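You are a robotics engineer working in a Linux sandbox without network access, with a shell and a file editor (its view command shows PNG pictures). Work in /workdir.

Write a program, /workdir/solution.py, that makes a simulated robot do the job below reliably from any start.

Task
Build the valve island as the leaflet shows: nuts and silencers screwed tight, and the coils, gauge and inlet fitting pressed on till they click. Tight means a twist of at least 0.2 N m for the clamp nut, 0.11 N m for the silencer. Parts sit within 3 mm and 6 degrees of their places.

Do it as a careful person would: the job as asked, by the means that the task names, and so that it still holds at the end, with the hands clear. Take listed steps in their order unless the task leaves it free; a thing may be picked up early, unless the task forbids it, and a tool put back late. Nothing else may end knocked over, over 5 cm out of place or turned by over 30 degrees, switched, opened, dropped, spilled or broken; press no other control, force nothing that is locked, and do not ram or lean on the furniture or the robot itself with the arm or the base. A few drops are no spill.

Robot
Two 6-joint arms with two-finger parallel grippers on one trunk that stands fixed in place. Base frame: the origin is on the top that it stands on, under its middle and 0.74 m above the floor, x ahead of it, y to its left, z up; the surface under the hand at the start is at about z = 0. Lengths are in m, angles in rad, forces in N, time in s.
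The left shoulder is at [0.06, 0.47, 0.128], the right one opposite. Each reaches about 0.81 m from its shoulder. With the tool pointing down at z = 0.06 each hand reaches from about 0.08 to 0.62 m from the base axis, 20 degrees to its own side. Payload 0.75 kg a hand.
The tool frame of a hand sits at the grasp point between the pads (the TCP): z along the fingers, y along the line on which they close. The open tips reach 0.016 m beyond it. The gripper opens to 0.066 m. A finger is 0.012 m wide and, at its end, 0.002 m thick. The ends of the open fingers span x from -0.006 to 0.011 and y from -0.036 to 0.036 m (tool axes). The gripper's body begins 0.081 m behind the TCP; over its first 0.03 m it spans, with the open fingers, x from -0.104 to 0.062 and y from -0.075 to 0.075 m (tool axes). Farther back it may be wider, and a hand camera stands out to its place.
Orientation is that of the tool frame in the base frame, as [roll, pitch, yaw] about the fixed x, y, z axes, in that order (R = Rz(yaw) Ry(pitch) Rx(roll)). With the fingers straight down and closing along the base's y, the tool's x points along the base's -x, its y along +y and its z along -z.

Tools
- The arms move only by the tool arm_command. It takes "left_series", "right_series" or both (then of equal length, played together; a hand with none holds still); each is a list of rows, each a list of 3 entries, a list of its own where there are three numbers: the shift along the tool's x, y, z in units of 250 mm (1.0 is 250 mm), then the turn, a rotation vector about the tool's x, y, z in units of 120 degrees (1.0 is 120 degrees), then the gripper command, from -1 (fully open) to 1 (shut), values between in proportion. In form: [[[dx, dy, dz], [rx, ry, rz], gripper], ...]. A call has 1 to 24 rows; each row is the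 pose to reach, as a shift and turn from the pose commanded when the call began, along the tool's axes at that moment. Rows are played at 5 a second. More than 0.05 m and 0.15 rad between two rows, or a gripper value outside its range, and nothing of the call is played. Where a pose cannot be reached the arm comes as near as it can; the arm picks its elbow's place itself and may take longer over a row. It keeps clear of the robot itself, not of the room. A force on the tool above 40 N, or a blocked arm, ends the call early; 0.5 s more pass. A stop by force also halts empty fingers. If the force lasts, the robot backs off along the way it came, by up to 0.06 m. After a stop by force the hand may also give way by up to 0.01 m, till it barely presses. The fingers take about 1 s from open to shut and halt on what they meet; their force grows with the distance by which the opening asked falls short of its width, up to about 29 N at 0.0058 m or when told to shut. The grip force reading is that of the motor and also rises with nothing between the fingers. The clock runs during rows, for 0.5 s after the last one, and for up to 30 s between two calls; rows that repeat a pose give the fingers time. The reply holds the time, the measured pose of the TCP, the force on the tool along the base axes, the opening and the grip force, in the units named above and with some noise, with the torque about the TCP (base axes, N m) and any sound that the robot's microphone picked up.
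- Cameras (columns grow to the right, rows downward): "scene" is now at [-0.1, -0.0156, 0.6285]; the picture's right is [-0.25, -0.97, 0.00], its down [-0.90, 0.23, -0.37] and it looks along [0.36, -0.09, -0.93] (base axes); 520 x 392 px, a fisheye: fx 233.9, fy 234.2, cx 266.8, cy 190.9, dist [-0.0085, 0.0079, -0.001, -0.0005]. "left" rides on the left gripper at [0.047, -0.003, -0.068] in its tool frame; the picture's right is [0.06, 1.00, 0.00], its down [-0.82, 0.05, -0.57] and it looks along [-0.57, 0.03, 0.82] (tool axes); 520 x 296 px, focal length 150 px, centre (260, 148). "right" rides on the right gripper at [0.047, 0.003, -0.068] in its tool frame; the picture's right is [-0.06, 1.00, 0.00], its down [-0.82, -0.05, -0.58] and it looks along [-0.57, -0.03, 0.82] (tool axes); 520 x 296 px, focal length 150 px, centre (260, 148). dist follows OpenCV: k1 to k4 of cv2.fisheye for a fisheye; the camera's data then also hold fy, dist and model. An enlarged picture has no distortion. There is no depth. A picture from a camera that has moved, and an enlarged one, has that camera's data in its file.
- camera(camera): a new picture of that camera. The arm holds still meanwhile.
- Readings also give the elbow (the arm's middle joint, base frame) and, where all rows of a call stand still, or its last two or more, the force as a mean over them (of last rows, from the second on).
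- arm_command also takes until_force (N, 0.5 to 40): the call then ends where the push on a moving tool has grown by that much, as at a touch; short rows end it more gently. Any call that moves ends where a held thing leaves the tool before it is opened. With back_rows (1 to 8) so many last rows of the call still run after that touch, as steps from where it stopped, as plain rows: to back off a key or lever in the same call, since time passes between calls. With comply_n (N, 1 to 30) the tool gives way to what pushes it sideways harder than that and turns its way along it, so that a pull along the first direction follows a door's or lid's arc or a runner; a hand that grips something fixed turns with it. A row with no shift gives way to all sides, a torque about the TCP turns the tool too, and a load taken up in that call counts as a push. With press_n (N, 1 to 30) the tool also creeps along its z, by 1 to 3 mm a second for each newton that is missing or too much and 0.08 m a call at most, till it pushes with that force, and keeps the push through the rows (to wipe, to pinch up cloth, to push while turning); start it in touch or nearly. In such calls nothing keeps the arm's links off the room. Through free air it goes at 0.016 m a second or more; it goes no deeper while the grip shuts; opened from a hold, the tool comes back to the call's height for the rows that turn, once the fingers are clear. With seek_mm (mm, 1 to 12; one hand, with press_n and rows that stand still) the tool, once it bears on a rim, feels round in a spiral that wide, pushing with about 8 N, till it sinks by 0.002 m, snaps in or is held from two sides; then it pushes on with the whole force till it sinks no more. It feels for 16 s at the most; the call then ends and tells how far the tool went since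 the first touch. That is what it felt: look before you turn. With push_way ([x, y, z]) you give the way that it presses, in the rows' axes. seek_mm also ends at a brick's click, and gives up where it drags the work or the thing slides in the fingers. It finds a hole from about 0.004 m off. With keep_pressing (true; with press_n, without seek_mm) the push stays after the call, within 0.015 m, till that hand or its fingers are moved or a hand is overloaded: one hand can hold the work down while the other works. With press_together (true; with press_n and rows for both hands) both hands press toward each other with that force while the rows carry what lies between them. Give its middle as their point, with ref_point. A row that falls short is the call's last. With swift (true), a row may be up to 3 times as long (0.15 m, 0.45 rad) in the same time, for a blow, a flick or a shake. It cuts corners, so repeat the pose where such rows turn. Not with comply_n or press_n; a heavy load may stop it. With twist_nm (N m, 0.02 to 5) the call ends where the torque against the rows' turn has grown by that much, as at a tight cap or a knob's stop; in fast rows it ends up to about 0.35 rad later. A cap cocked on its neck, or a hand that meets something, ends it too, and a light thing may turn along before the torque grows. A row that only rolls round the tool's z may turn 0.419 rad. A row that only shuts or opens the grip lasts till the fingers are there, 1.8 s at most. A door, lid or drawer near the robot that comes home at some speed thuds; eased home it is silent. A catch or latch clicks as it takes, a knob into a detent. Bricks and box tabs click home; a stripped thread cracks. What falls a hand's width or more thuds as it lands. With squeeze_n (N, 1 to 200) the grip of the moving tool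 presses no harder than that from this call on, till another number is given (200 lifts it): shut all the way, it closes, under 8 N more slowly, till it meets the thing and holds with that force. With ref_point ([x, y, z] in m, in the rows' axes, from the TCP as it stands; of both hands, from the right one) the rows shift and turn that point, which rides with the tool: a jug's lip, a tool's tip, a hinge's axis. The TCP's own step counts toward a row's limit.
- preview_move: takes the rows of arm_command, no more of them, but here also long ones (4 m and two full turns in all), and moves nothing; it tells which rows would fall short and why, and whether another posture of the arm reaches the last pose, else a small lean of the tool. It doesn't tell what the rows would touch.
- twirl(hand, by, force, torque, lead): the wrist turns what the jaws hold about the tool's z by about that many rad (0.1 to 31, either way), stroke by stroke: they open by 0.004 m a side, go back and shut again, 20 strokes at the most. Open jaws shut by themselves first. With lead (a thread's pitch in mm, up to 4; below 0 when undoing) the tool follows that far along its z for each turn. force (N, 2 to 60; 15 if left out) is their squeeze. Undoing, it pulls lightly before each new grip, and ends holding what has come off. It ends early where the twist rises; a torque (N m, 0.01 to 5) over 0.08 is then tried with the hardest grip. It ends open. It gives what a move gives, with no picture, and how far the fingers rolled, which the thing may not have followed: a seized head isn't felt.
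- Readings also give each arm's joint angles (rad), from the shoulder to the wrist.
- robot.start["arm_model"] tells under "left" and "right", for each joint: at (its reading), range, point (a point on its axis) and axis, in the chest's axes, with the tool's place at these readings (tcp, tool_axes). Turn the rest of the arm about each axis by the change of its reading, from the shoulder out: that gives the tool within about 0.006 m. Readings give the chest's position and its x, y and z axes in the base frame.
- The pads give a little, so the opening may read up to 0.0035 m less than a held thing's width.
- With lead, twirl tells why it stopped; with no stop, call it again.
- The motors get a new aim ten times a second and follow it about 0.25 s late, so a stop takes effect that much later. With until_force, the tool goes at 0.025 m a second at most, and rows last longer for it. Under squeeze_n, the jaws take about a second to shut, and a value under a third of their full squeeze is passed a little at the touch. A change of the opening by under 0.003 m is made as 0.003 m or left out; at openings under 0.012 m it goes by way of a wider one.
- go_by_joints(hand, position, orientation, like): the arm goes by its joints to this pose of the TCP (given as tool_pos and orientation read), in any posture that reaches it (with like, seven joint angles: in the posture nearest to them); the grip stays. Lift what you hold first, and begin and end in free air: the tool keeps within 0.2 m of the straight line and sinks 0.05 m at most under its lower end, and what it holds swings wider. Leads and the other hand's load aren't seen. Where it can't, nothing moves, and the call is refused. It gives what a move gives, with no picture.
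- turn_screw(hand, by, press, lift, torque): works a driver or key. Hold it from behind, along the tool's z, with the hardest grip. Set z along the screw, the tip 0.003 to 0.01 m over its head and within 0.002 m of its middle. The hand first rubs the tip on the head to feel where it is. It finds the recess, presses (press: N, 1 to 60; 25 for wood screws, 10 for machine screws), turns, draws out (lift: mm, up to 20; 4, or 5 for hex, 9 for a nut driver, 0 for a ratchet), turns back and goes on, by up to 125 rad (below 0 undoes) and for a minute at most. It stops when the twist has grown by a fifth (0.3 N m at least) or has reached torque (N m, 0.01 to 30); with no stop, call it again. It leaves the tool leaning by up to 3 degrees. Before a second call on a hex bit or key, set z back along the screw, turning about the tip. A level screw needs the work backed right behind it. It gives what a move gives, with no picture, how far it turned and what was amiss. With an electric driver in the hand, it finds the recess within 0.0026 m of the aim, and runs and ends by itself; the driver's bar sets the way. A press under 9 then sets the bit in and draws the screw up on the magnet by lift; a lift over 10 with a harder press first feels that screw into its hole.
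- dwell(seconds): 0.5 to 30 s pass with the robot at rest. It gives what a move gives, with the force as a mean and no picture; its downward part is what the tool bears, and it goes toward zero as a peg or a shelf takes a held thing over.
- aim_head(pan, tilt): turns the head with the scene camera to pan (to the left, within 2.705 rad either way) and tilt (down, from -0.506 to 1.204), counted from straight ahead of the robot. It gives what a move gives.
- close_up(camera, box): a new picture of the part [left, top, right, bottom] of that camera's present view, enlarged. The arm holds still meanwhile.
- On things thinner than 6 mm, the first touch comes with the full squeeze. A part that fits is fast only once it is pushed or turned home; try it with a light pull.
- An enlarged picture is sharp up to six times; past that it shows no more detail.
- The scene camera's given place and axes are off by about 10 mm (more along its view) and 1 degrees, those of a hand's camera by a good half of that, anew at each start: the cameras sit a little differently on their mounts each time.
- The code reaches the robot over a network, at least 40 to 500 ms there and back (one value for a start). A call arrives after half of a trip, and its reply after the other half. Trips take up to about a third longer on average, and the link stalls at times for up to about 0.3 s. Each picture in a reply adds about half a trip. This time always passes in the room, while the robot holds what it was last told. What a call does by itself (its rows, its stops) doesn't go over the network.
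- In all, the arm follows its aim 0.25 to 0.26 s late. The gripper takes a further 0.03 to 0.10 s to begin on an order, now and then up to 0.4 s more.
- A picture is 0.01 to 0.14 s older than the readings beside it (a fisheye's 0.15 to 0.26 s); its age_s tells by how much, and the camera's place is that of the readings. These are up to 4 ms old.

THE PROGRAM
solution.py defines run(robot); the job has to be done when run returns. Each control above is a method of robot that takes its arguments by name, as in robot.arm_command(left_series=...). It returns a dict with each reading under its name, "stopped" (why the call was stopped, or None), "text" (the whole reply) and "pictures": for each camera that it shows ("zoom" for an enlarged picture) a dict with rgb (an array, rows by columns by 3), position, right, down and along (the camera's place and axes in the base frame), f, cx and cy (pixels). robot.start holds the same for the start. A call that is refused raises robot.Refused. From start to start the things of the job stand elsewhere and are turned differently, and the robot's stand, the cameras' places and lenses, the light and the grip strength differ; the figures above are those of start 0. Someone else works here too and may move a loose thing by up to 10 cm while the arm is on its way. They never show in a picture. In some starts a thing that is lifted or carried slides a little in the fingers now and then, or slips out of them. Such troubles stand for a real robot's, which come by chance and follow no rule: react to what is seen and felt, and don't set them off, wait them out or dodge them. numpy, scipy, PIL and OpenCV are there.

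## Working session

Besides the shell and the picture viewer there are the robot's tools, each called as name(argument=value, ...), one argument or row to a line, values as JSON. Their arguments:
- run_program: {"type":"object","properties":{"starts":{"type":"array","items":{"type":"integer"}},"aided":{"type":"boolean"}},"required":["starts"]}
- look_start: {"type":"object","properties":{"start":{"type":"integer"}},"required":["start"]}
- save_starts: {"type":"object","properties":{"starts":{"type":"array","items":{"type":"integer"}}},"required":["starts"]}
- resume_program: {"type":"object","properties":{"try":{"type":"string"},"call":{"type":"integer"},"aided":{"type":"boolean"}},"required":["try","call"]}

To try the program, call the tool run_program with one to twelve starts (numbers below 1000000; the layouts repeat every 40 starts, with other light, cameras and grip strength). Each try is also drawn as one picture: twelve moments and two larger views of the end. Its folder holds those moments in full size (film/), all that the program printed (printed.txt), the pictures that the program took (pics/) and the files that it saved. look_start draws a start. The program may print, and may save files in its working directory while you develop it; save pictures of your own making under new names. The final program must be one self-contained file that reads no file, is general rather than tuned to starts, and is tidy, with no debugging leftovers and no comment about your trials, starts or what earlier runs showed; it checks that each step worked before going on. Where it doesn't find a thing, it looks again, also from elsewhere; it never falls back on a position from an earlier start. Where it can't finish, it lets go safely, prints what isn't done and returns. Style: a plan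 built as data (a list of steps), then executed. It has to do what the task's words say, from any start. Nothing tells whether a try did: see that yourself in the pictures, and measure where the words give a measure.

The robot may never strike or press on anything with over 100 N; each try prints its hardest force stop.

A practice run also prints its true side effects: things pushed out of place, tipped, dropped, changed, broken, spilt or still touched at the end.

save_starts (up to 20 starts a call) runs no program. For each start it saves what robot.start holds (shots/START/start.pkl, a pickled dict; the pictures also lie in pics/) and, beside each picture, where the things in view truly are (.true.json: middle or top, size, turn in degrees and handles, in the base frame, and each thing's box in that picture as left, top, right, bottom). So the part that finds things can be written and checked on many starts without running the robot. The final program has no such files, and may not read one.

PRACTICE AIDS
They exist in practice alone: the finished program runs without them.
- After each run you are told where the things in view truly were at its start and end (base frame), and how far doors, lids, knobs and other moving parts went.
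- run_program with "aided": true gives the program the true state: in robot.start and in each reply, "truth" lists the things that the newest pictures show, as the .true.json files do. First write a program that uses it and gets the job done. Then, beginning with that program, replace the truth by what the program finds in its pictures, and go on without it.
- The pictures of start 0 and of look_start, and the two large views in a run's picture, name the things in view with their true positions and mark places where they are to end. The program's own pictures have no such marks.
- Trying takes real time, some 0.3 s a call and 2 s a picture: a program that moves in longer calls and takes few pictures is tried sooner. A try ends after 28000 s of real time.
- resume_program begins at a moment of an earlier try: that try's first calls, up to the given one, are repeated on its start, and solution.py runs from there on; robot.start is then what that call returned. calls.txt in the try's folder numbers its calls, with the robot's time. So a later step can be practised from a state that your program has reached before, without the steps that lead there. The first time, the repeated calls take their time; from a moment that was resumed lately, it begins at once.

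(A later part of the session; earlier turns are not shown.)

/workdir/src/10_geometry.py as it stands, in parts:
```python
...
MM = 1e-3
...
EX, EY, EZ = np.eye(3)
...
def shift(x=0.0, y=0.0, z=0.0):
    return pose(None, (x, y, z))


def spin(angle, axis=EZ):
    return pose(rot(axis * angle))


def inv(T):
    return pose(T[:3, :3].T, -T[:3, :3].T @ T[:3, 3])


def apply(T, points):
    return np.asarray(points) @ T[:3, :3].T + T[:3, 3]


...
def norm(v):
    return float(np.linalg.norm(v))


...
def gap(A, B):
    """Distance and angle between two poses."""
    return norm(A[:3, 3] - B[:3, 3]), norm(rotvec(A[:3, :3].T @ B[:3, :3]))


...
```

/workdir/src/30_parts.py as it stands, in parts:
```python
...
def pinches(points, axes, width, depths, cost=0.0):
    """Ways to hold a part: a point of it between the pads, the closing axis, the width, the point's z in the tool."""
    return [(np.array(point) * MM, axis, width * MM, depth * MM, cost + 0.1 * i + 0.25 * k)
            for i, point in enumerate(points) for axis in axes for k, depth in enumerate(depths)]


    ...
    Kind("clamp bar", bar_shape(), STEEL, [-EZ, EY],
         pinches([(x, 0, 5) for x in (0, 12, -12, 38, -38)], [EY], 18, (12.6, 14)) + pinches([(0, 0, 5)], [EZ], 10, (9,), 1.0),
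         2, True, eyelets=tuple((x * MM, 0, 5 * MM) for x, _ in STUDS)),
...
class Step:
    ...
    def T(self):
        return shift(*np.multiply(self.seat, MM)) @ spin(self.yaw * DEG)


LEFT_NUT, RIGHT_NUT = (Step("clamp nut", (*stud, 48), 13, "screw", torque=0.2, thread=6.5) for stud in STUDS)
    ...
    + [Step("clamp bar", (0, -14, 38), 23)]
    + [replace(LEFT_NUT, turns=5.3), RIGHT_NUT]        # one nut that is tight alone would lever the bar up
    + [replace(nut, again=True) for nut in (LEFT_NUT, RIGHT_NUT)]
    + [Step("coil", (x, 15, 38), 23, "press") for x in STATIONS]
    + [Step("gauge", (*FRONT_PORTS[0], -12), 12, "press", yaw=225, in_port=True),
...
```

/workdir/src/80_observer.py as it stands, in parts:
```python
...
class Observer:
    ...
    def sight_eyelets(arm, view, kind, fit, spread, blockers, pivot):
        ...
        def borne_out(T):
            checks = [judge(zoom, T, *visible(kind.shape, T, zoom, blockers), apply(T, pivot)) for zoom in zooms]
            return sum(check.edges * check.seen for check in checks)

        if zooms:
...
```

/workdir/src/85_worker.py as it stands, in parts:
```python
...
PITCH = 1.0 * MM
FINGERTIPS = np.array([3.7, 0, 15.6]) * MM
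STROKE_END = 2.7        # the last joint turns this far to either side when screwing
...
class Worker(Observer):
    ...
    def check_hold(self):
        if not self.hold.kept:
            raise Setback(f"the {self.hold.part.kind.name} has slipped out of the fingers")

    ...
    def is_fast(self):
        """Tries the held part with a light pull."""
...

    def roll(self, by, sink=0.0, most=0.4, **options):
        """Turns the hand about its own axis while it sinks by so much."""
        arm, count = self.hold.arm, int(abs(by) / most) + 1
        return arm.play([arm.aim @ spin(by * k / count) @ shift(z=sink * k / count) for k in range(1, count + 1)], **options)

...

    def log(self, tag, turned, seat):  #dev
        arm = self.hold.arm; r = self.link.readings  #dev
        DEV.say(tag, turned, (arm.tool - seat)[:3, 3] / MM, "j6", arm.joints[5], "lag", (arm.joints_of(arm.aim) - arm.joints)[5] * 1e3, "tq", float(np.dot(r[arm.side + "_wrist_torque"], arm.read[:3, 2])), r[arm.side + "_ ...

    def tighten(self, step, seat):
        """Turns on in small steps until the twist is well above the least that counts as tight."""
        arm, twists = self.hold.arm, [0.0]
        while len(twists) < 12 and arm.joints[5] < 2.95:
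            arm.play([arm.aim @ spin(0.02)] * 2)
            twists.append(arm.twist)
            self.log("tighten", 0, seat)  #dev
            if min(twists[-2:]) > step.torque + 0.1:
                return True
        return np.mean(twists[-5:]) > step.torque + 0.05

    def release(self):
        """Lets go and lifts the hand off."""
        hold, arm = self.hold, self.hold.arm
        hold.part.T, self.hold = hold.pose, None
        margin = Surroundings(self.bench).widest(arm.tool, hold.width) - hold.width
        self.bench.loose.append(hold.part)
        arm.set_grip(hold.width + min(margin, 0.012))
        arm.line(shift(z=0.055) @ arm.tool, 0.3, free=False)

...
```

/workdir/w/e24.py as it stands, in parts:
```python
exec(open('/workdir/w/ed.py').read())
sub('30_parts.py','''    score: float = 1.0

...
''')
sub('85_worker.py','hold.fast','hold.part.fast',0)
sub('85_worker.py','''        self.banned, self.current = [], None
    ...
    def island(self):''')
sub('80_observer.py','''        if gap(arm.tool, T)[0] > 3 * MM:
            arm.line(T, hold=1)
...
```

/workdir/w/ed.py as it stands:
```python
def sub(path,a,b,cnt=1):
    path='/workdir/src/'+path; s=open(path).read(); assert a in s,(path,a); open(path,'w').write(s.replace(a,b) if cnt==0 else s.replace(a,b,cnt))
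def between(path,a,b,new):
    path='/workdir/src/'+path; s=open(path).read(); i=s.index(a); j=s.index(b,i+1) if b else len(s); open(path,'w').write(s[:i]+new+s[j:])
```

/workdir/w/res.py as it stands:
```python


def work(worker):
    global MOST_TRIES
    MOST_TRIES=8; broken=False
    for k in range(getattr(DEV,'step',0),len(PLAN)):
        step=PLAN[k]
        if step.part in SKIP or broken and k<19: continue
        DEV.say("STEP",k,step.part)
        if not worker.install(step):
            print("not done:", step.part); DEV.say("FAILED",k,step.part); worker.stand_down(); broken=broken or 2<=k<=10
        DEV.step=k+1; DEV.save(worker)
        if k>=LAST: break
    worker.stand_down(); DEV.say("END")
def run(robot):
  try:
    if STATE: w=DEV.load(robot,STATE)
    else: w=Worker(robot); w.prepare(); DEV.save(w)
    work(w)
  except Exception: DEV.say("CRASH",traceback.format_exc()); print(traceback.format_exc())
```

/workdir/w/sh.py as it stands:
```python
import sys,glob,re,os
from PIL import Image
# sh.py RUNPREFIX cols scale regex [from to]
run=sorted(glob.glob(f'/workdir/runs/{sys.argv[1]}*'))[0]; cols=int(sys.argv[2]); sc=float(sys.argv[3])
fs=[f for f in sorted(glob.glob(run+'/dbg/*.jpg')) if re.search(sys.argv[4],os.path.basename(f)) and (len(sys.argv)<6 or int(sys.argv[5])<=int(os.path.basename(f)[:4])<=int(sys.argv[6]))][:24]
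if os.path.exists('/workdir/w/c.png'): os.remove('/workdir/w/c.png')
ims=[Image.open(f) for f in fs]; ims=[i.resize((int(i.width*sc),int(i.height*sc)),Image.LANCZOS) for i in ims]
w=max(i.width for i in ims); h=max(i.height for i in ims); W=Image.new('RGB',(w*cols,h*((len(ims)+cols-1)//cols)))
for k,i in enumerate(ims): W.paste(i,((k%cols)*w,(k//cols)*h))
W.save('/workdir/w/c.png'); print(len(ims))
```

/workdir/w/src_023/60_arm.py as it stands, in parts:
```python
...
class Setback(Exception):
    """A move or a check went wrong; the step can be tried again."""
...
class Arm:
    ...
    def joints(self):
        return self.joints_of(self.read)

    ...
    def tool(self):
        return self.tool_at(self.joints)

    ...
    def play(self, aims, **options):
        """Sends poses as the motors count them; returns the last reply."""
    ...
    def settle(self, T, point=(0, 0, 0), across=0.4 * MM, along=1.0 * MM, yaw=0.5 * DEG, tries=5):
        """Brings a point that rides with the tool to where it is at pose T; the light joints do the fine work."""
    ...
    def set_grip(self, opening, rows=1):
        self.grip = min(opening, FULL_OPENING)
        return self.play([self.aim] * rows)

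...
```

```bash
cd /workdir; grep -E "STEP 1[1-4]|EXP|RESULT clamp|SETB" runs/025_start55/log.txt | sed 's/  */ /g; s/\[ /[/g' | cut -c1-170; awk '/STEP 10/,/FAILED/' runs/025_start42/log.txt | sed 's/  */ /g; s/\[ /[/g' | cut -c1-150 | grep -v "^\S* \S* \(neigh\)" | head -70
```

```text
[309 566s] RESULT clamp bar [-0.06 -0.3 0.79 0.03 -0.14 0.14]
[309 566s] STEP 11 clamp nut
[369 682s] RESULT clamp nut [0.04 0.51 2.05 -0.65 -0.01 -1.97]
[369 682s] STEP 12 clamp nut
[430 797s] EXP -28 ([(0.087, 73.0)], [(0.075, 0)]) 23.1 [-1.04 0.61 21.58]
[441 807s] EXP -2 14 14 17 20 18 23 27 27 31 -20 ([(0.087, 67.0)], [(0.075, 0)]) 23.1 [-0.97 0.42 21.36]
[452 818s] EXP 30 29 28 29 36 32 29 30 33 32 -9 ([(0.087, 57.0)], [(0.075, 0)]) 23.1 [-1.24 0.09 21.3 ]
[463 828s] EXP 34 36 34 35 36 36 37 36 38 43 2 ([(0.087, 46.0)], [(0.075, 0)]) 23.1 [-1.25 -0.01 21.35]
[474 838s] EXP 36 41 39 40 41 44 41 42 45 46 13 ([(0.087, 36.0)], [(0.075, 0)]) 23.4 [-1.47 -0.23 21.44]
[485 849s] EXP 45 46 48 46 45 45 47 42 43 46 25 ([(0.087, 29.0)], [(0.075, 0)]) 23.7 [-2.22 -0.75 21.43]
[496 859s] EXP 41 41 40 41 40 38 32 33 39 28 37 ([(0.087, 26.0)], [(0.075, 0)]) 24.0 [-4.07 -1.36 21.43]
[507 869s] EXP 26 31 33 44 44 48 49 53 52 54 47 ([(0.087, 20.0)], [(0.075, 0)]) 23.7 [-5.14 -1.19 21.43]
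[518 880s] EXP 57 52 58 55 59 56 62 57 57 62 59 ([(0.087, 10.0)], [(0.075, 0)]) 23.7 [-5.73 -0.66 21.37]
[529 890s] EXP 27 26 29 28 21 24 22 19 23 24 72 ([(0.087, 9.0)], [(0.075, 0)]) 21.9 [-8.66 0.78 21.66]
[540 900s] EXP end 23 23 30 17 32 34 45 56 60 65 81 ([(0.087, 6.0)], [(0.075, 0)]) '' 21.0
[544 905s] RESULT clamp nut [-0.16 -0.41 0.6 0.63 0. 5.77]
[544 905s] STEP 13 clamp nut
[558 929s] EXP -122 ([(0.088, 25.0)], [(0.075, 0)]) 23.1 [-2.15 2.29 19.58]
[569 940s] EXP 0 16 19 19 24 31 25 31 33 32 -114 ([(0.088, 17.0)], [(0.075, 0)]) 23.1 [-2.16 2.35 19.56]
[580 950s] EXP 30 32 29 30 31 34 31 34 33 39 -103 ([(0.088, 6.0)], [(0.075, 0)]) 23.1 [-2.07 2.91 19.61]
[591 960s] EXP 38 31 33 35 36 37 34 32 39 37 -91 ([(0.088, -5.0)], [(0.075, 0)]) 23.1 [-1.72 3.2 19.32]
[602 971s] EXP 38 38 38 37 38 41 38 42 45 39 -80 ([(0.088, -16.0)], [(0.075, 0)]) 23.1 [-1.47 3.27 19.44]
[613 981s] EXP 38 40 35 40 45 43 41 39 42 39 -68 ([(0.087, -27.0)], [(0.075, 0)]) 23.1 [-0.83 3.66 19.59]
[624 991s] EXP 46 40 45 36 41 43 45 45 44 44 -57 ([(0.087, -38.0)], [(0.075, 0)]) 23.1 [-0.71 3.45 19.63]
[635 1002s] EXP 45 46 49 47 44 49 48 49 47 48 -46 ([(0.087, -49.0)], [(0.075, 0)]) 23.4 [-0.24 3.55 19.51]
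[646 1012s] EXP 57 48 48 50 49 55 52 57 50 48 -34 ([(0.087, -58.0)], [(0.075, 0)]) 23.7 [0.36 2.94 19.69]
[657 1023s] EXP 54 53 53 49 46 47 45 45 45 38 -22 ([(0.087, -59.0)], [(0.075, 0)]) 24.6 [0.22 0.76 19.82]
[668 1033s] EXP end 42 39 34 36 14 27 34 41 44 56 -12 ([(0.087, -59.0)], [(0.075, 0)]) '' 24.3
[672 1038s] RESULT clamp nut [-0.24 -0.39 1.95 0.45 -0.02 0.69]
[672 1038s] STEP 14 clamp nut
[682 1057s] EXP 2 ([(0.087, 6.0)], [(0.075, 0)]) 24.6 [-0.37 -0.33 23.4 ]
[693 1068s] EXP 22 28 46 48 44 46 39 42 45 38 11 ([(0.087, 5.0)], [(0.075, 0)]) 24.6 [-0.7 1.18 23.42]
[704 1078s] EXP 39 40 35 36 17 31 40 51 17 22 23 ([(0.087, 5.0)], [(0.075, 0)]) 23.7 [-0.09 3.9 23.08]
[715 1088s] EXP 25 24 26 24 23 24 27 28 28 33 34 ([(0.087, 4.0)], [(0.075, 0)]) 22.8 [1.1 5.31 23.4 ]
[726 1098s] EXP 33 34 32 8 4 15 15 12 20 22 46 ([(0.087, 4.0)], [(0.075, 0)]) 23.1 [1.41 4.56 23.26]
[737 1109s] EXP 31 36 24 20 33 43 51 52 58 57 55 ([(0.087, 3.0)], [(0.075, 0)]) 22.8 [2.26 4.17 23.28]
[748 1120s] EXP 58 66 69 16 16 15 12 15 14 15 69 ([(0.087, 2.0)], [(0.075, 0)]) 21.3 [4.88 4.06 23.34]
[759 1130s] EXP 15 16 17 18 22 22 19 17 30 38 80 ([(0.087, 2.0)], [(0.075, 0)]) 20.1 [7. 4.7 23.44]
[770 1141s] EXP 52 57 63 73 0 10 20 19 5 1 93 ([(0.087, 1.0)], [(0.075, 0)]) 0.0 [15.46 4.09 24.84]
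[781 1152s] EXP 0 2 0 -2 3 2 -1 4 2 2 105 ([(0.087, 1.0)], [(0.075, 0)]) 0.0 [15.95 3.64 24.67]
[792 1162s] EXP end -1 3 2 0 1 0 0 -2 4 1 116 ([(0.087, 1.0)], [(0.075, 0)]) '' 0.0
[796 1167s] RESULT clamp nut [-0.05 -0.04 -0.32 -0.21 0.25 2.94]
[314 670s] STEP 10 clamp bar
[314 670s] hop clamp bar right cost 0.52 legs 1 slant 0.0 checked 7 [210.21 -133.19 3.99 0.67 -2.94 101.06] -> [280.58 -50.29 69.82 0. 0. 89.57]
[320 684s] eyelet [79. 101. 101. 216. 216. 216. 115. 115. 109.] [-14. -6. -6. 1. 1. 1. 9. 9. 17.]
[320 684s] part clamp bar 0.94 [0.7 0.33 -7.15] low -3.71
[321 684s] hop clamp bar right cost 0.42 legs 1 slant 0.0 checked 6 [210.78 -133.05 0.55 0.41 -0.03 100.2 ] -> [280.58 -50.29 69.82 0. 0. 89.57]
[324 693s] at grasp [-0.67 -0.38 -1.27 0.02 0.26 -0.15] [0.6 0.9 8.5]
[325 695s] at grasp [-0.59 -0.52 -1.43 -0.1 -0.26 0.25] [1.8 6.5 0.9]
[326 696s] gripped 17.6 18.0 30.0
[331 703s] eyelet [65. 85. 84. 193. 192. 193. 140. 140. 131.] [-15. -8. -7. -0. 0. 0. 7. 7. 19.]
[331 703s] held 0.85 [2.85 0.02 -2.43] [-0.49 0.12 0.94]
[331 703s] island 1 0.84 809.68 [-0.04 -0.3 0.21] [-0.21 -0.15 0.03]
[331 703s] off [-2.31 0.16 42.17 0.9 0.46 -0.89]
[332 707s] settled 0 [-0.26 0.29 31.05 -0.08 -0.28 -0.11]
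[334 707s] eyelet [69. 87. 84. 195. 195. 138. 138. 127. 163.] [-15. -8. -7. -0. 0. 7. 8. 9. 16.]
[334 707s] held 0.81 [-0.26 -0.06 0.24] [0.92 -0.11 -0.03]
[334 707s] island 1 0.81 790.63 [0.08 -0.41 0.01] [-0.11 -0.11 0.05]
[334 707s] off [1.54 0.32 31.01 -1.01 -0.32 -0.04]
[338 716s] settled 3 [0.23 -0.14 25.99 0.01 -0.24 0.22]
[339 718s] lowered -0.52 [-0.05 -0.65 23.22 -0.1 -0.3 0.21] [0.8 1.3 -0.5]
[340 719s] lowered 0.6 [-0.15 0.16 22.16 0.13 -0.29 0.16] [1. 0.2 0.5]
[341 720s] lowered 1.8 [-0.56 -0.05 21.2 0.07 -0.23 0.15] [1.3 -0.9 -0.2]
[342 722s] lowered 0.52 [-0.4 -0.13 17.81 0.18 -0.11 0.04] [-0.3 0. -0.6]
[343 723s] lowered 1.22 [-0.4 0.13 16.31 0.18 -0.11 0.09] [1.3 1.4 -1.3]
[344 725s] lowered -1.52 [-0.98 -0.07 10.56 0.28 0.18 0.03] [-3.2 -4.8 -1.2]
[345 726s] lowered 0.43 [-0.36 0.24 8.04 0.46 0.13 0.08] [-0.8 -1.1 -0.3]
[346 728s] lowered 3.76 [-0.42 0.25 6.85 0.46 0.01 0.08] [-1.4 -3.5 -0.1]
[347 729s] lowered 1.83 [-0.32 0.27 6.54 0.4 0.01 0.02] [2. 3.6 9.5]
[349 729s] eyelet [58. 82. 82. 149. 147. 149. 154. 154. 115.] [-16. -11. -9. -1. -1. -1. 8. 8. 16.]
[349 729s] held 0.81 [-6.73 0.13 -1.2 ] [0.24 -1.15 -0.47]
[349 729s] island 1 0.8 736.72 [0.12 -0.26 0.1 ] [-0.11 -0.13 0. ]
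[349 729s] off [8.11 -0.1 6.86 0.2 -1.12 0.55]
[349 729s] SETBACK the clamp bar does not go down to its seat
[350 734s] hop clamp bar right cost 0.35 legs 1 slant 1.17 checked 5 [210.78 -133.05 0.55 0.41 -0.03 100.2 ] -> [280.58 -50.29 69.82 -0. -0. -90.43]
[355 745s] eyelet [64. 87. 87. 199. 199. 199. 101. 105. 106.] [-16. -7. -7. -0. -0. 0. 6. 7. 15.]
[355 745s] held 0.88 [5.51 -0.08 1.59] [-0.85 0.74 0.13]
[355 745s] island 1 0.8 602.48 [-1.02 0.89 0.95] [-0.03 0.12 -0.25]
[355 745s] off [-4.57 -1.88 37.95 0.6 0.44 0.04]
[356 749s] settled 0 [-0.26 -0.61 30. -0.07 0.27 0.04]
[358 749s] eyelet [60. 77. 80. 195. 195. 195. 102. 103. 100.] [-17. -10. -9. -1. -1. -0. 6. 6. 13.]
[358 749s] held 0.88 [0.05 -0.02 0.06] [0.1 -0.18 -0.05]
[359 749s] island 2 0.77 588.54 [-0.91 0.8 0.92] [-0.04 0.07 -0.4 ]
[359 749s] off [-0.17 -2.4 29.44 -0.14 0.05 0.24]
[361 755s] settled 2 [0.29 -0.26 27.53 0.08 -0.01 0.11]
[362 756s] lowered 0.2 [-0.18 -1.65 25.8 -0.21 0.21 0.11] [-1.8 -4.1 -3.3]
[363 758s] lowered 1.12 [-0.11 -0.15 24.73 0.24 0.34 0.2 ] [1.1 0.5 -0.3]
[364 759s] lowered 1.63 [-0.46 -0.38 23.06 0.19 0.22 0.09] [-1.5 -3.1 -1.5]
[365 760s] lowered 2.52 [-1.18 -0.55 22.06 -0.05 0.51 0.21] [-0.1 1.5 2. ]
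[366 762s] lowered 4.19 [-1.17 -0.32 21.65 0.07 0.5 0.08] [1.3 1.1 7.8]
[367 773s] > arm_command {'press_n': 8, 'seek_mm': 4} the right tool went since the first touch: [0.0024, -0.0048, -0.0163] | stopped in row 2 (right 
[368 774s] > arm_command {'until_force': 1} stopped in row 2 (right hand): the force on the tool changed by as much as was asked
[368 774s] pushed 1 [0.4, 1.5, -0.3] [281.07 -93.04 93.04]
[368 774s] FELT [3.22 1.81 5.36 0.16 0.71 0.54]
[369 776s] lowered 2.27 [-0.05 -0.06 5.35 0.04 0.82 0.54] [0.7 -0.4 13.7]
[370 777s] lowered 2.16 [-0.04 -0.01 5.23 0.16 0.83 0.54] [-1.5 -1.4 14.1]
[372 777s] eyelet [47. 54. 79. 159. 159. 159. 162. 162. 121.] [-22. -17. -7. -0. -0. -0. 8. 10. 16.]
[372 777s] held 0.83 [-5.34 -0.13 -1.02] [-0.04 -1.16 0.09]
[372 777s] island 1 0.79 689.58 [-0.48 0.55 -0.25] [-0.14 -0.18 -0.17]
[372 777s] off [8.36 0.28 6.35 0.01 -0.2 0.15]
[372 777s] SETBACK the clamp bar does not go down to its seat
[373 781s] hop clamp bar right cost 5.1 legs 1 slant 1.49 checked 7 [210.78 -133.05 0.55 0.41 -0.03 100.2 ] -> [280.58 -50.29 69.82 0. 0. 89.57]
[374 783s] > arm_command {} stopped in row 5 (right hand): the held thing left the tool
[374 783s] SETBACK the right arm was stopped: stopped in row 5 (right hand): the held thing left the tool; the commanded pose is now the measured one
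[378 788s] island 1 0.63 1486.95 [-0.95 0.55 0.06] [-0.37 -0.17 -0.24]
[378 788s] seated clamp bar 0.25 [-0.05 -0.25 6.11 0.06 0.23 0.08] [0.24 0.24 0.25 0.24 0.25 0.24 0.24]
[379 788s] eyelet [74. 65. 64. 103. 103. 103. 74. 65. 65.] [8. 11. 11. 3. 3. 3. 8. 11. 11.]
[379 788s] part clamp bar 0.72 [7.9 50.86 16.27] low 130.17
[383 802s] SETBACK no hand can bring the clamp bar to its place
[394 808s] survey [('silencer', 0.57), ('inlet fitting', 0.58)] missing ['clamp bar'] strays [[0.293, -0.011, 0.0], [0.289, -0.053, 0.0], [0.284, -0.0
[502 1090s] SETBACK no hand can bring the clamp bar to its place
[505 1096s] SETBACK no hand can bring the clamp bar to its place
```

```bash
cd /workdir; grep -h "saved" runs/025_start55/log.txt | tail -12 | tr '\n' ' '; echo; grep -h saved runs/022_start55/log.txt | tail -9 | tr '\n' ' '; echo; awk '/STEP 11/,/STEP 15/' runs/025_start55/log.txt | grep -E "STEP|turned" | sed 's/  */ /g; s/\[ /[/g' | cut -c1-100; ls runs/025_start42/dbg | awk -F_ '$1>=331 && $1<=379' | tr '\n' ' '; python3 w/sh.py 025_start42 2 1.3 "held|island" 348 372
```

```text
[99 221s] saved real 174 cpu 55 [128 262s] saved real 201 cpu 56 [160 320s] saved real 241 cpu 58 [186 374s] saved real 274 cpu 59 [214 420s] saved real 304 cpu 60 [243 466s] saved real 335 cpu 62 [275 512s] saved real 365 cpu 64 [309 566s] saved real 416 cpu 70 [369 682s] saved real 485 cpu 72 [544 905s] saved real 700 cpu 74 [672 1038s] saved real 878 cpu 76 [796 1167s] saved real 1029 cpu 78 
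[545 1005s] saved real 852 cpu 93 [684 1223s] saved real 1000 cpu 96 [954 1590s] saved real 1382 cpu 110 [992 1660s] saved real 1443 cpu 113 [1028 1726s] saved real 1495 cpu 116 [1061 1779s] saved real 1536 cpu 118 [1089 1823s] saved real 1576 cpu 122 [1138 1920s] saved real 1640 cpu 129 [1339 2286s] saved real 1977 cpu 171 
[309 566s] STEP 11 clamp nut
[333 616s] turned 4.58 [-0.39 -0.51 26.58] j6 2.69 lag 13.56 tq -0.04 [-1.8, -1.9, 6.5] 24.9
[340 629s] turned 9.97 [-0.51 -1.04 24.27] j6 2.69 lag 8.78 tq -0.05 [-1.9, -2.0, 1.8] 24.6
[345 639s] turned 15.34 [-0.4 -1.15 23.97] j6 2.68 lag 9.38 tq -0.08 [-1.6, -1.7, -0.3] 23.1
[350 649s] turned 20.73 [-0.31 -1.06 23.96] j6 2.69 lag 10.47 tq -0.08 [-0.9, -0.3, 3.0] 23.1
[355 659s] turned 26.11 [-0.41 -0.65 23.86] j6 2.68 lag 13.01 tq -0.07 [-1.4, 1.0, 0.0] 23.1
[360 669s] turned 31.49 [-0.21 -0.36 23.75] j6 2.69 lag 8.81 tq -0.06 [-0.7, -1.5, 3.5] 23.1
[365 677s] turned 33.29 [-0.11 -0.65 22.97] j6 -0.9 lag 5.9 tq -0.04 [-0.6, -0.1, 1.7] 23.1
[369 682s] STEP 12 clamp nut
[392 726s] turned 4.79 [-1.19 0.22 27.91] j6 2.69 lag 12.01 tq -0.02 [1.4, 6.0, 5.6] 23.1
[399 739s] turned 10.17 [-1.2 -0.41 25.42] j6 2.68 lag 12.22 tq -0.06 [1.4, 6.1, 4.9] 23.1
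[404 749s] turned 15.56 [-1.11 -1.14 23.91] j6 2.69 lag 9.06 tq -0.07 [-1.2, -1.6, -0.2] 23.1
[409 759s] turned 20.93 [-1.19 -0. 25.6 ] j6 2.68 lag 14.73 tq -0.01 [-0.9, 0.8, 0.4] 23.1
[414 768s] turned 26.31 [-1.01 0.07 22.7 ] j6 2.68 lag 12.55 tq -0.04 [-1.8, -4.5, 0.7] 23.1
[419 778s] turned 31.71 [-1.19 1.01 24.99] j6 2.7 lag 7.16 tq -0.01 [-1.4, -2.0, 0.7] 23.1
[424 788s] turned 37.09 [-1.11 0.98 22.39] j6 2.68 lag 14.28 tq -0.03 [0.7, 7.6, 1.6] 23.1
[429 797s] turned 39.31 [-1.11 -1.05 21.01] j6 -0.48 lag 0.0 tq 0.18 [0.7, 3.5, 2.1] 23.1
[544 905s] STEP 13 clamp nut
[552 922s] turned 2.38 [0.58 2.83 22.68] j6 2.67 lag 32.17 tq -0.23 [0.1, 0.9, 4.1] 23.1
[557 929s] turned 2.95 [-1.14 0.6 19.39] j6 -2.12 lag 0.0 tq 0.17 [0.1, -0.9, -0.2] 23.1
[672 1038s] STEP 14 clamp nut
[681 1057s] turned 0.04 [-0.14 -0.4 23.31] j6 0.04 lag 0.0 tq 0.04 [-0.5, 3.1, -3.4] 24.6
0331_108_held.jpg 0331_109_island.jpg 0334_110_held.jpg 0334_111_island.jpg 0349_112_held.jpg 0349_113_island.jpg 0355_114_held.jpg 0355_115_island.jpg 0358_116_held.jpg 0359_117_island.jpg 0372_118_held.jpg 0372_119_island.jpg 0378_120_island.jpg 0378_121_seated.jpg 0379_122_clamp_bar.jpg 8
```

View /workdir/w/c.png

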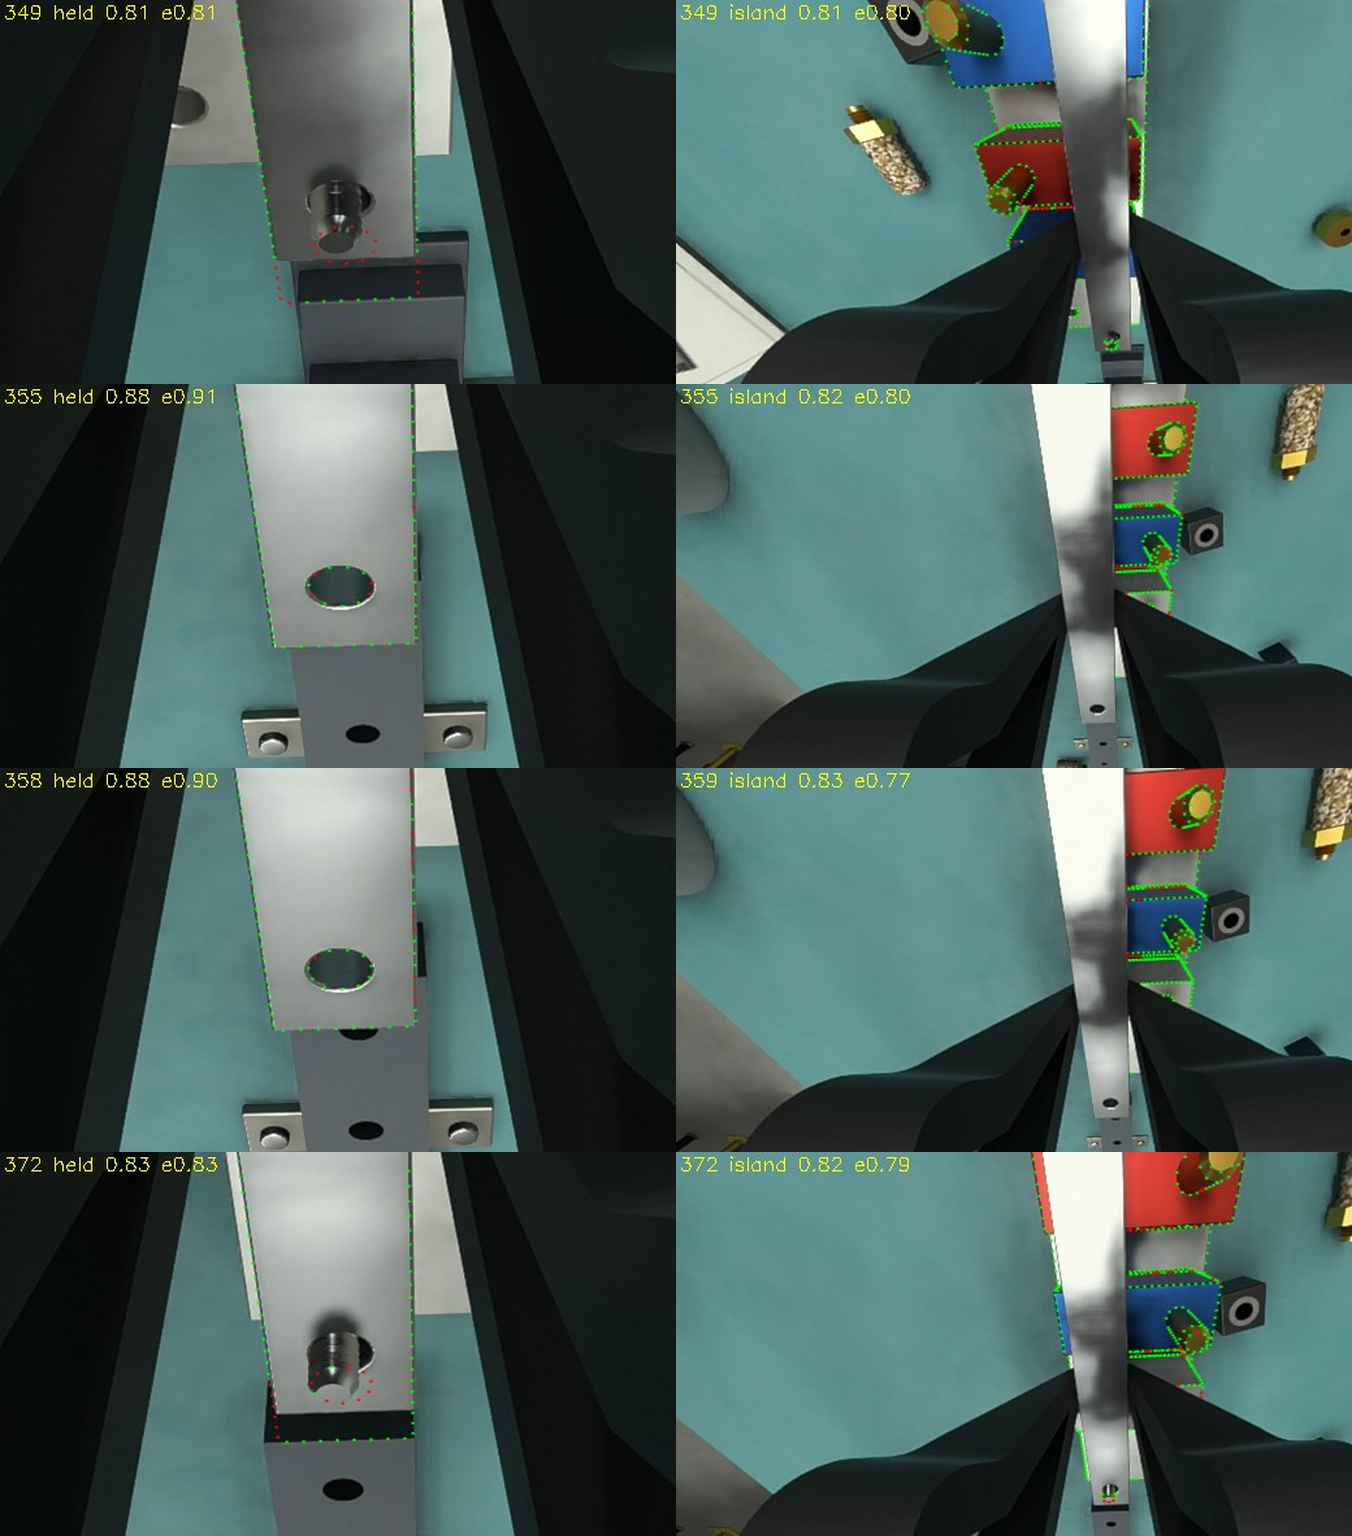

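```bash
cd /workdir; cat > w/e25.py <<'E'
exec(open('/workdir/w/ed.py').read())
sub('30_parts.py','''    + [replace(LEFT_NUT, turns=5.3), RIGHT_NUT]        # one nut that is tight alone would lever the bar up
    + [replace(nut, again=True) for nut in (LEFT_NUT, RIGHT_NUT)]
''','''    + [replace(LEFT_NUT, turns=5.3), RIGHT_NUT, replace(LEFT_NUT, again=True)]     # one tight nut alone would tilt the bar
''')
sub('30_parts.py','''pinches([(x, 0, 5) for x in (0, 12, -12, 38, -38)], [EY], 18, (12.6, 14)) + pinches([(0, 0, 5)], [EZ], 10, (9,), 1.0),''',
'''pinches([(x, 0, 5) for x in (0, 12, -12)], [EY], 18, (12.6, 14))
         + pinches([(x, 0, 5) for x in (38, -38)], [EY], 18, (12.6, 14), 1.5) + pinches([(0, 0, 5)], [EZ], 10, (9,), 1.0),''')
sub('80_observer.py','''            return sum(check.edges * check.seen for check in checks)
''','''            return sum(check.edges * check.seen for check in checks) * (0.88 + 0.12 * (gap(T, fit.T)[0] < 3 * MM))
''')
between('85_worker.py','    def roll(self','    def log(self','''    def roll(self, by, sink=0.0, rest=0, **options):
        """Turns the hand about the axis of the held part while it sinks by so much."""
        arm, axis, count = self.hold.arm, shift(*self.hold.T[:2, 3]), int(abs(by) / 0.4) + 1
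        aims = [arm.aim @ axis @ spin(by * k / count) @ shift(z=sink * k / count) @ inv(axis) for k in range(1, count + 1)]
        return arm.play(aims + aims[-1:] * rest, **options)

    def screw(self, spot, step, seat):
        """Turns the part stroke by stroke, with the hand following the thread down, until it is tight."""
        hold, arm, part = self.hold, self.hold.arm, self.hold.part
        axis, margin = apply(hold.pose, EZ * inv(hold.T)[2, 3]), 0.13
        lowest = seat[2, 3] + spot.slide * step.in_port + FINGERTIPS[2] + 6 * MM
        hold.T = shift(*-hold.T[:2, 3]) @ hold.T
        for _ in range(20):
            start = arm.joints[5]
            by = min(STROKE_END - start, 2 * np.pi * step.turns - part.turned)
            stopped = self.roll(by, PITCH * by / (2 * np.pi), twist_nm=step.torque)["stopped"]
            part.turned += arm.joints[5] - start
            axis[2] = max(axis[2] - PITCH * (arm.joints[5] - start) / (2 * np.pi), lowest)
            self.log("turned", part.turned, seat)  #dev
            self.check_hold()
            if not part.fast and (by > 1.5 or stopped):
                if not self.is_fast():
                    raise Setback(f"the thread of the {step.part} has not caught")
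                part.fast = True
            if part.turned > 2 * np.pi * (step.turns - 0.1) or stopped and self.tighten(step.torque + margin, seat):
                return self.release()
            margin = max(margin - 0.015 * bool(stopped), 0.07)
            self.regrip(axis, firmly=bool(stopped))
            self.log("back", part.turned, seat)  #dev
        raise Setback(f"the {step.part} does not get tight")

    def regrip(self, axis, firmly):
        """Opens, turns back and takes hold at a point of the part's axis; for a firm twist, with the middle of the pads."""
        hold, arm = self.hold, self.hold.arm
        arm.set_grip(hold.width + 0.012)
        hold.T[:2, 3] = 0
        arm.play([shift(*(0.7 * (axis - arm.tool[:3, 3]))) @ arm.aim])
        self.roll((-1.5 if firmly else -STROKE_END) - arm.joints[5])
        if firmly:
            hold.T[0, 3] = 2.5 * MM
            arm.settle(shift(*(axis - apply(arm.tool, EX * 2.5 * MM))) @ arm.tool, across=0.8 * MM, along=1.5 * MM, yaw=1, tries=2)
        arm.set_grip(0.0)
        self.check_hold()

''')
between('85_worker.py','    def tighten(self','    def release(self','''    def tighten(self, torque, seat):
        """Turns on in small steps; tells whether the twist reaches a torque before the stroke ends or the fingers slide."""
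        hold, arm, twists = self.hold, self.hold.arm, [0.0] * 3
        start = hold.pose
        while len(twists) < 33 and arm.joints[5] < 2.95 and norm((hold.pose - start)[:2, 3]) < 2.5 * MM:
            self.roll(0.035, rest=1)
            twists.append(arm.twist)
            self.log("tighten", 0, seat)  #dev
            if np.mean(twists[-3:]) > torque:
                return True
            if len(twists) > 8 and max(twists[-6:]) < 0.1:
                break
        return False

''')
E
python3 w/e25.py; sed -i 's/broken and k<19/broken and k<18/' w/res.py; sed -n 112,253p src/50_bench.py
```

```text
    def take_back(self, step):
        """Books the part on a step's seat as one that is to be worked on."""
        part = min(self.installed, key=lambda p: gap(p.T, step.T)[0])
        self.installed.remove(part)
        self.loose.append(Part(part.kind, self.manifold @ part.T, fast=True))
        return self.loose[-1]

    def island(self):
        """The manifold with what is installed on it, as one shape."""
        return Shape.union([(MANIFOLD, np.eye(4))] + [(p.kind.shape, p.T) for p in self.installed])

    def floors(self, view, pixel):
        """The heights of the supports that a thing seen at the pixel may rest on."""
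        heights = []
        for shape, T in self.fixtures():
            point = view.hit(pixel, T[2, 3] + 8 * MM) - EZ * 12 * MM
            if distance_to(shape.solid[:1], apply(inv(T), [point]))[0] < 6 * MM:
                heights.append(T[2, 3])
        return heights + [0.0]

    def find_fixtures(self, plan):
        """Finds the manifold with the seal rack and the holder beside it; returns its pose as the camera has it."""
        steel, fits = opened(plan.paints[STEEL] > 0.5, 9), []
        for patch in blobs(steel, 9000):
            middle, size, angle = cv2.minAreaRect(patch.astype(np.float32))
            if 250 < max(size) < 450 and 50 < min(size) < 170:
                yaw = -np.pi / 2 - angle * DEG + np.pi / 2 * (size[0] < size[1])
                spot = plan.hit(middle, MANIFOLD_TOP * MM)
                for half in (0, np.pi):
                    poses = [pose(rot(EZ * (yaw + half + k * DEG)), spot) for k in range(-9, 10)]
                    fit = locate([plan], MANIFOLD, np.zeros(3), poses, 0.05, 2 * MM, 3 * ON_SUPPORT, finest=1.2)
                    seals = silhouette(plan, [cuboid((-0.45, -0.18), (-0.08, 0.08), (0,))], fit.T)
                    fits.append((fit.score + 0.1 * ramp((plan.paints[GREEN][seals] > 0.5).sum(), 500, 2000), fit.T))
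        if not fits or max(score for score, _ in fits) < LEAST_SCORE:
            return None
        T = max(fits, key=lambda item: item[0])[1]
        for name, shape, side, top in (("holder", HOLDER, 1, HOLDER_TOP), ("rack", RACK, -1, RACK_TOP)):
            guess = T @ shift(side * 0.315, -0.02, (top - MANIFOLD_TOP) * MM)
            fit = locate([plan], shape, np.zeros(3), [guess], 0.06, 2 * MM, 4 * ON_SUPPORT, finest=1.2)
            agrees = norm((fit.T - guess)[:2, 3]) < 0.02
            setattr(self, name, inv(T) @ (guess if agrees or fit.score < LEAST_SCORE else fit.T))
        self.manifold = np.eye(4)
        whole = Shape.union(self.fixtures())
        seen = refine([plan], whole, T, (10, 7, 5, 3, 2, 1.2), [0.02] * 3 + [1.5 * DEG] * 2 + [1], pivot=np.zeros(3)).T
        self.manifold = levelled(seen, MANIFOLD_TOP * MM)
        return seen

    def find_leaflet(self, plan):
        """The leaflet leans back from its foot; it counts as a wall that is somewhat steeper."""
        pale = cv2.morphologyEx((plan.paints[STEEL] * (plan.rgb[..., 1] > 110) > 0.5).astype(np.uint8), cv2.MORPH_CLOSE, np.ones((5, 5)))
        pale = opened(pale, 7) & bench_top(plan)[0] & ~silhouette(plan, MANIFOLD.pieces, self.manifold, 10)
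        for patch in blobs(pale, 10000)[:1]:
            hull = cv2.approxPolyDP(cv2.convexHull(patch.astype(np.int32)), 8, True)[:, 0]
            corners = np.array([plan.hit(pixel, 0) for pixel in hull])
            sides = [(a, b) for a, b in zip(corners, np.roll(corners, -1, 0)) if norm(b - a) > 0.2]
            if sides:
                a, b = min(sides, key=lambda side: norm(side[0] + side[1]))
                back = unit(np.cross(b - a, EZ))
                back *= np.sign(back @ a)
                up = np.cos(15 * DEG) * EZ + np.sin(15 * DEG) * back
                wall = Shape(10).box((max(norm(b - a) / MM, 430), 10), 0, 320, STEEL, (0, 4))
                self.leaflet = Shape.union([(wall, pose(np.c_[np.cross(back, EZ), np.cross(up, np.cross(back, EZ)), up], (a + b) / 2))])

    def find_parts(self, plan, view, covered=()):
        """Adds the missing parts that a picture shows; returns where it shows other things that lie about.

        plan is the picture as seen from above; covered holds convex pieces that block the view.
        """
        top, other = bench_top(plan)
        furniture = ROBOT.pieces + self.leaflet.pieces + list(covered)
        free, clear = (top & ~silhouette(plan, furniture, grow=grow) for grow in (3, 16))
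        for part in self.loose + [Part(p.kind, self.manifold @ p.T) for p in self.installed]:
            free &= ~silhouette(plan, part.kind.shape.pieces, part.T, 3)
        plain = ~silhouette(plan, Shape.union(self.fixtures()).pieces, grow=2)
        deck = silhouette(plan, [cuboid((-0.153, 0.153), (-0.032, 0.032), (0,))], self.manifold)
        things = (other & plain) | (plan.paints[:BLACK] > 0.5).any(0) | opened(deck & (plan.paints[BLACK] > 0.7), 13)
        tried = []
        for stage in range(4):
            wanted, candidates = self.missing(), []
            leftovers = [patch.mean(0) for patch in lumps(things & free & clear)]
            for kind in (k for k in KINDS.values() if wanted[k] > 0):
                for pixel in seeds((plan.paints[kind.paint] > 0.5) & things & free, kind) if stage < 2 else leftovers:
                    if not any(k is kind and again == (stage == 3) and norm(pixel - p) < 5 for k, p, again in tried):
                        tried.append((kind, pixel, stage == 3))
                        candidates += self.guesses(view, kind, view.project(plan.hit(pixel, 0)), tumbled=stage == 3)
            while candidates:
                merits = [merit_of(plan, part, things & free, plain & free) if wanted[part.kind] > 0 else 0 for part in candidates]
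                part = candidates[np.argmax(merits)]
                if max(merits) < LEAST_SCORE - 0.06 * (stage > 1):
                    break
                self.loose.append(part)
                wanted[part.kind] -= 1
                free &= ~silhouette(plan, part.kind.shape.pieces, part.T, 3)
                candidates = [p for p, merit in zip(candidates, merits) if merit > 0.3 and p is not part]
        return [plan.hit(patch.mean(0), 0.01) * (1, 1, 0) for patch in lumps(things & free & clear)]

    def guesses(self, view, kind, pixel, tumbled):
        """The best fits of a part at a pixel, one for each support that it may lie on."""
        parts = []
        for floor in self.floors(view, pixel):
            blockers = self.solids(view.hit(pixel, floor), 0.07 + kind.radius)
            search = locate_tumbled if tumbled else locate_resting
            fit = search([view], kind, pixel, floor, max(0.45 * kind.radius, 0.018), blockers, 1.2)
            sight = apply(fit.T, kind.centre) - view.eye
            T = shift(*(sight * (floor - kind.lowest(fit.T)) / sight[2])) @ fit.T
            buried = (distance_to(blockers, apply(T, kind.cloud[::7]) + EZ * 3 * MM) < -2 * MM).mean() > 0.15
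            if not buried and not any(k is kind and norm(apply(T, kind.centre) - place) < 0.012 for k, place in self.refuted):
                parts.append(Part(kind, T, fit.score))
        return parts


def merit_of(plan, part, things, plain):
    """A fit's score, corrected by how well the part's outline matches what lies on the bench."""
    uv = plan.project(apply(part.T, part.kind.corners))
    (left, top), (right, bottom) = np.clip([uv.min(0) - 8, uv.max(0) + 8], 0, plan.size).astype(int)
    window = np.s_[top:bottom, left:right]
    if part.score < 0.3 or min(right - left, bottom - top) < 12:
        return 0.0
    crop = View(plan.rgb[window], plan.f, plan.centre - (left, top), plan.T)
    inside, near = (silhouette(crop, part.kind.shape.pieces, part.T, grow) for grow in (0, 5))
    common = (inside & things[window]).sum()
    if common < 0.3 * inside.sum() + 1:
        return 0.0
    skin = visible(part.kind.shape, part.T, plan)[1]
    x, y = np.clip(np.rint(plan.project(apply(part.T, skin[:, :3]))), 0, plan.size - 1).astype(int).T
    agreement = np.average(things[y, x] | ~plain[y, x], weights=skin[:, 3]) * common / (near & things[window]).sum()
    return part.score + 0.4 * (agreement - 0.75) + 0.04 * np.log(part.kind.radius / 0.025)


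def lumps(mask):
    """The patches of a mask that are about the size of a part."""
    return [patch for patch in blobs(opened(mask, 6), 110) if len(patch) < 5000][:12]


def seeds(mask, kind):
    """Pixels around which a part of this kind may lie, from the patches of its colour."""
    mask = opened(cv2.morphologyEx(mask.astype(np.uint8), cv2.MORPH_CLOSE, np.ones((3, 3))), 2 if kind.area < 200 else 4)
    pixels = []
    for patch in blobs(mask, 0.25 * kind.area):
        length = max(cv2.minAreaRect(patch.astype(np.float32))[1]) * MM
        if len(patch) > 12 * kind.area or length < 0.4 * kind.radius * (kind.area > 200):
            continue
```

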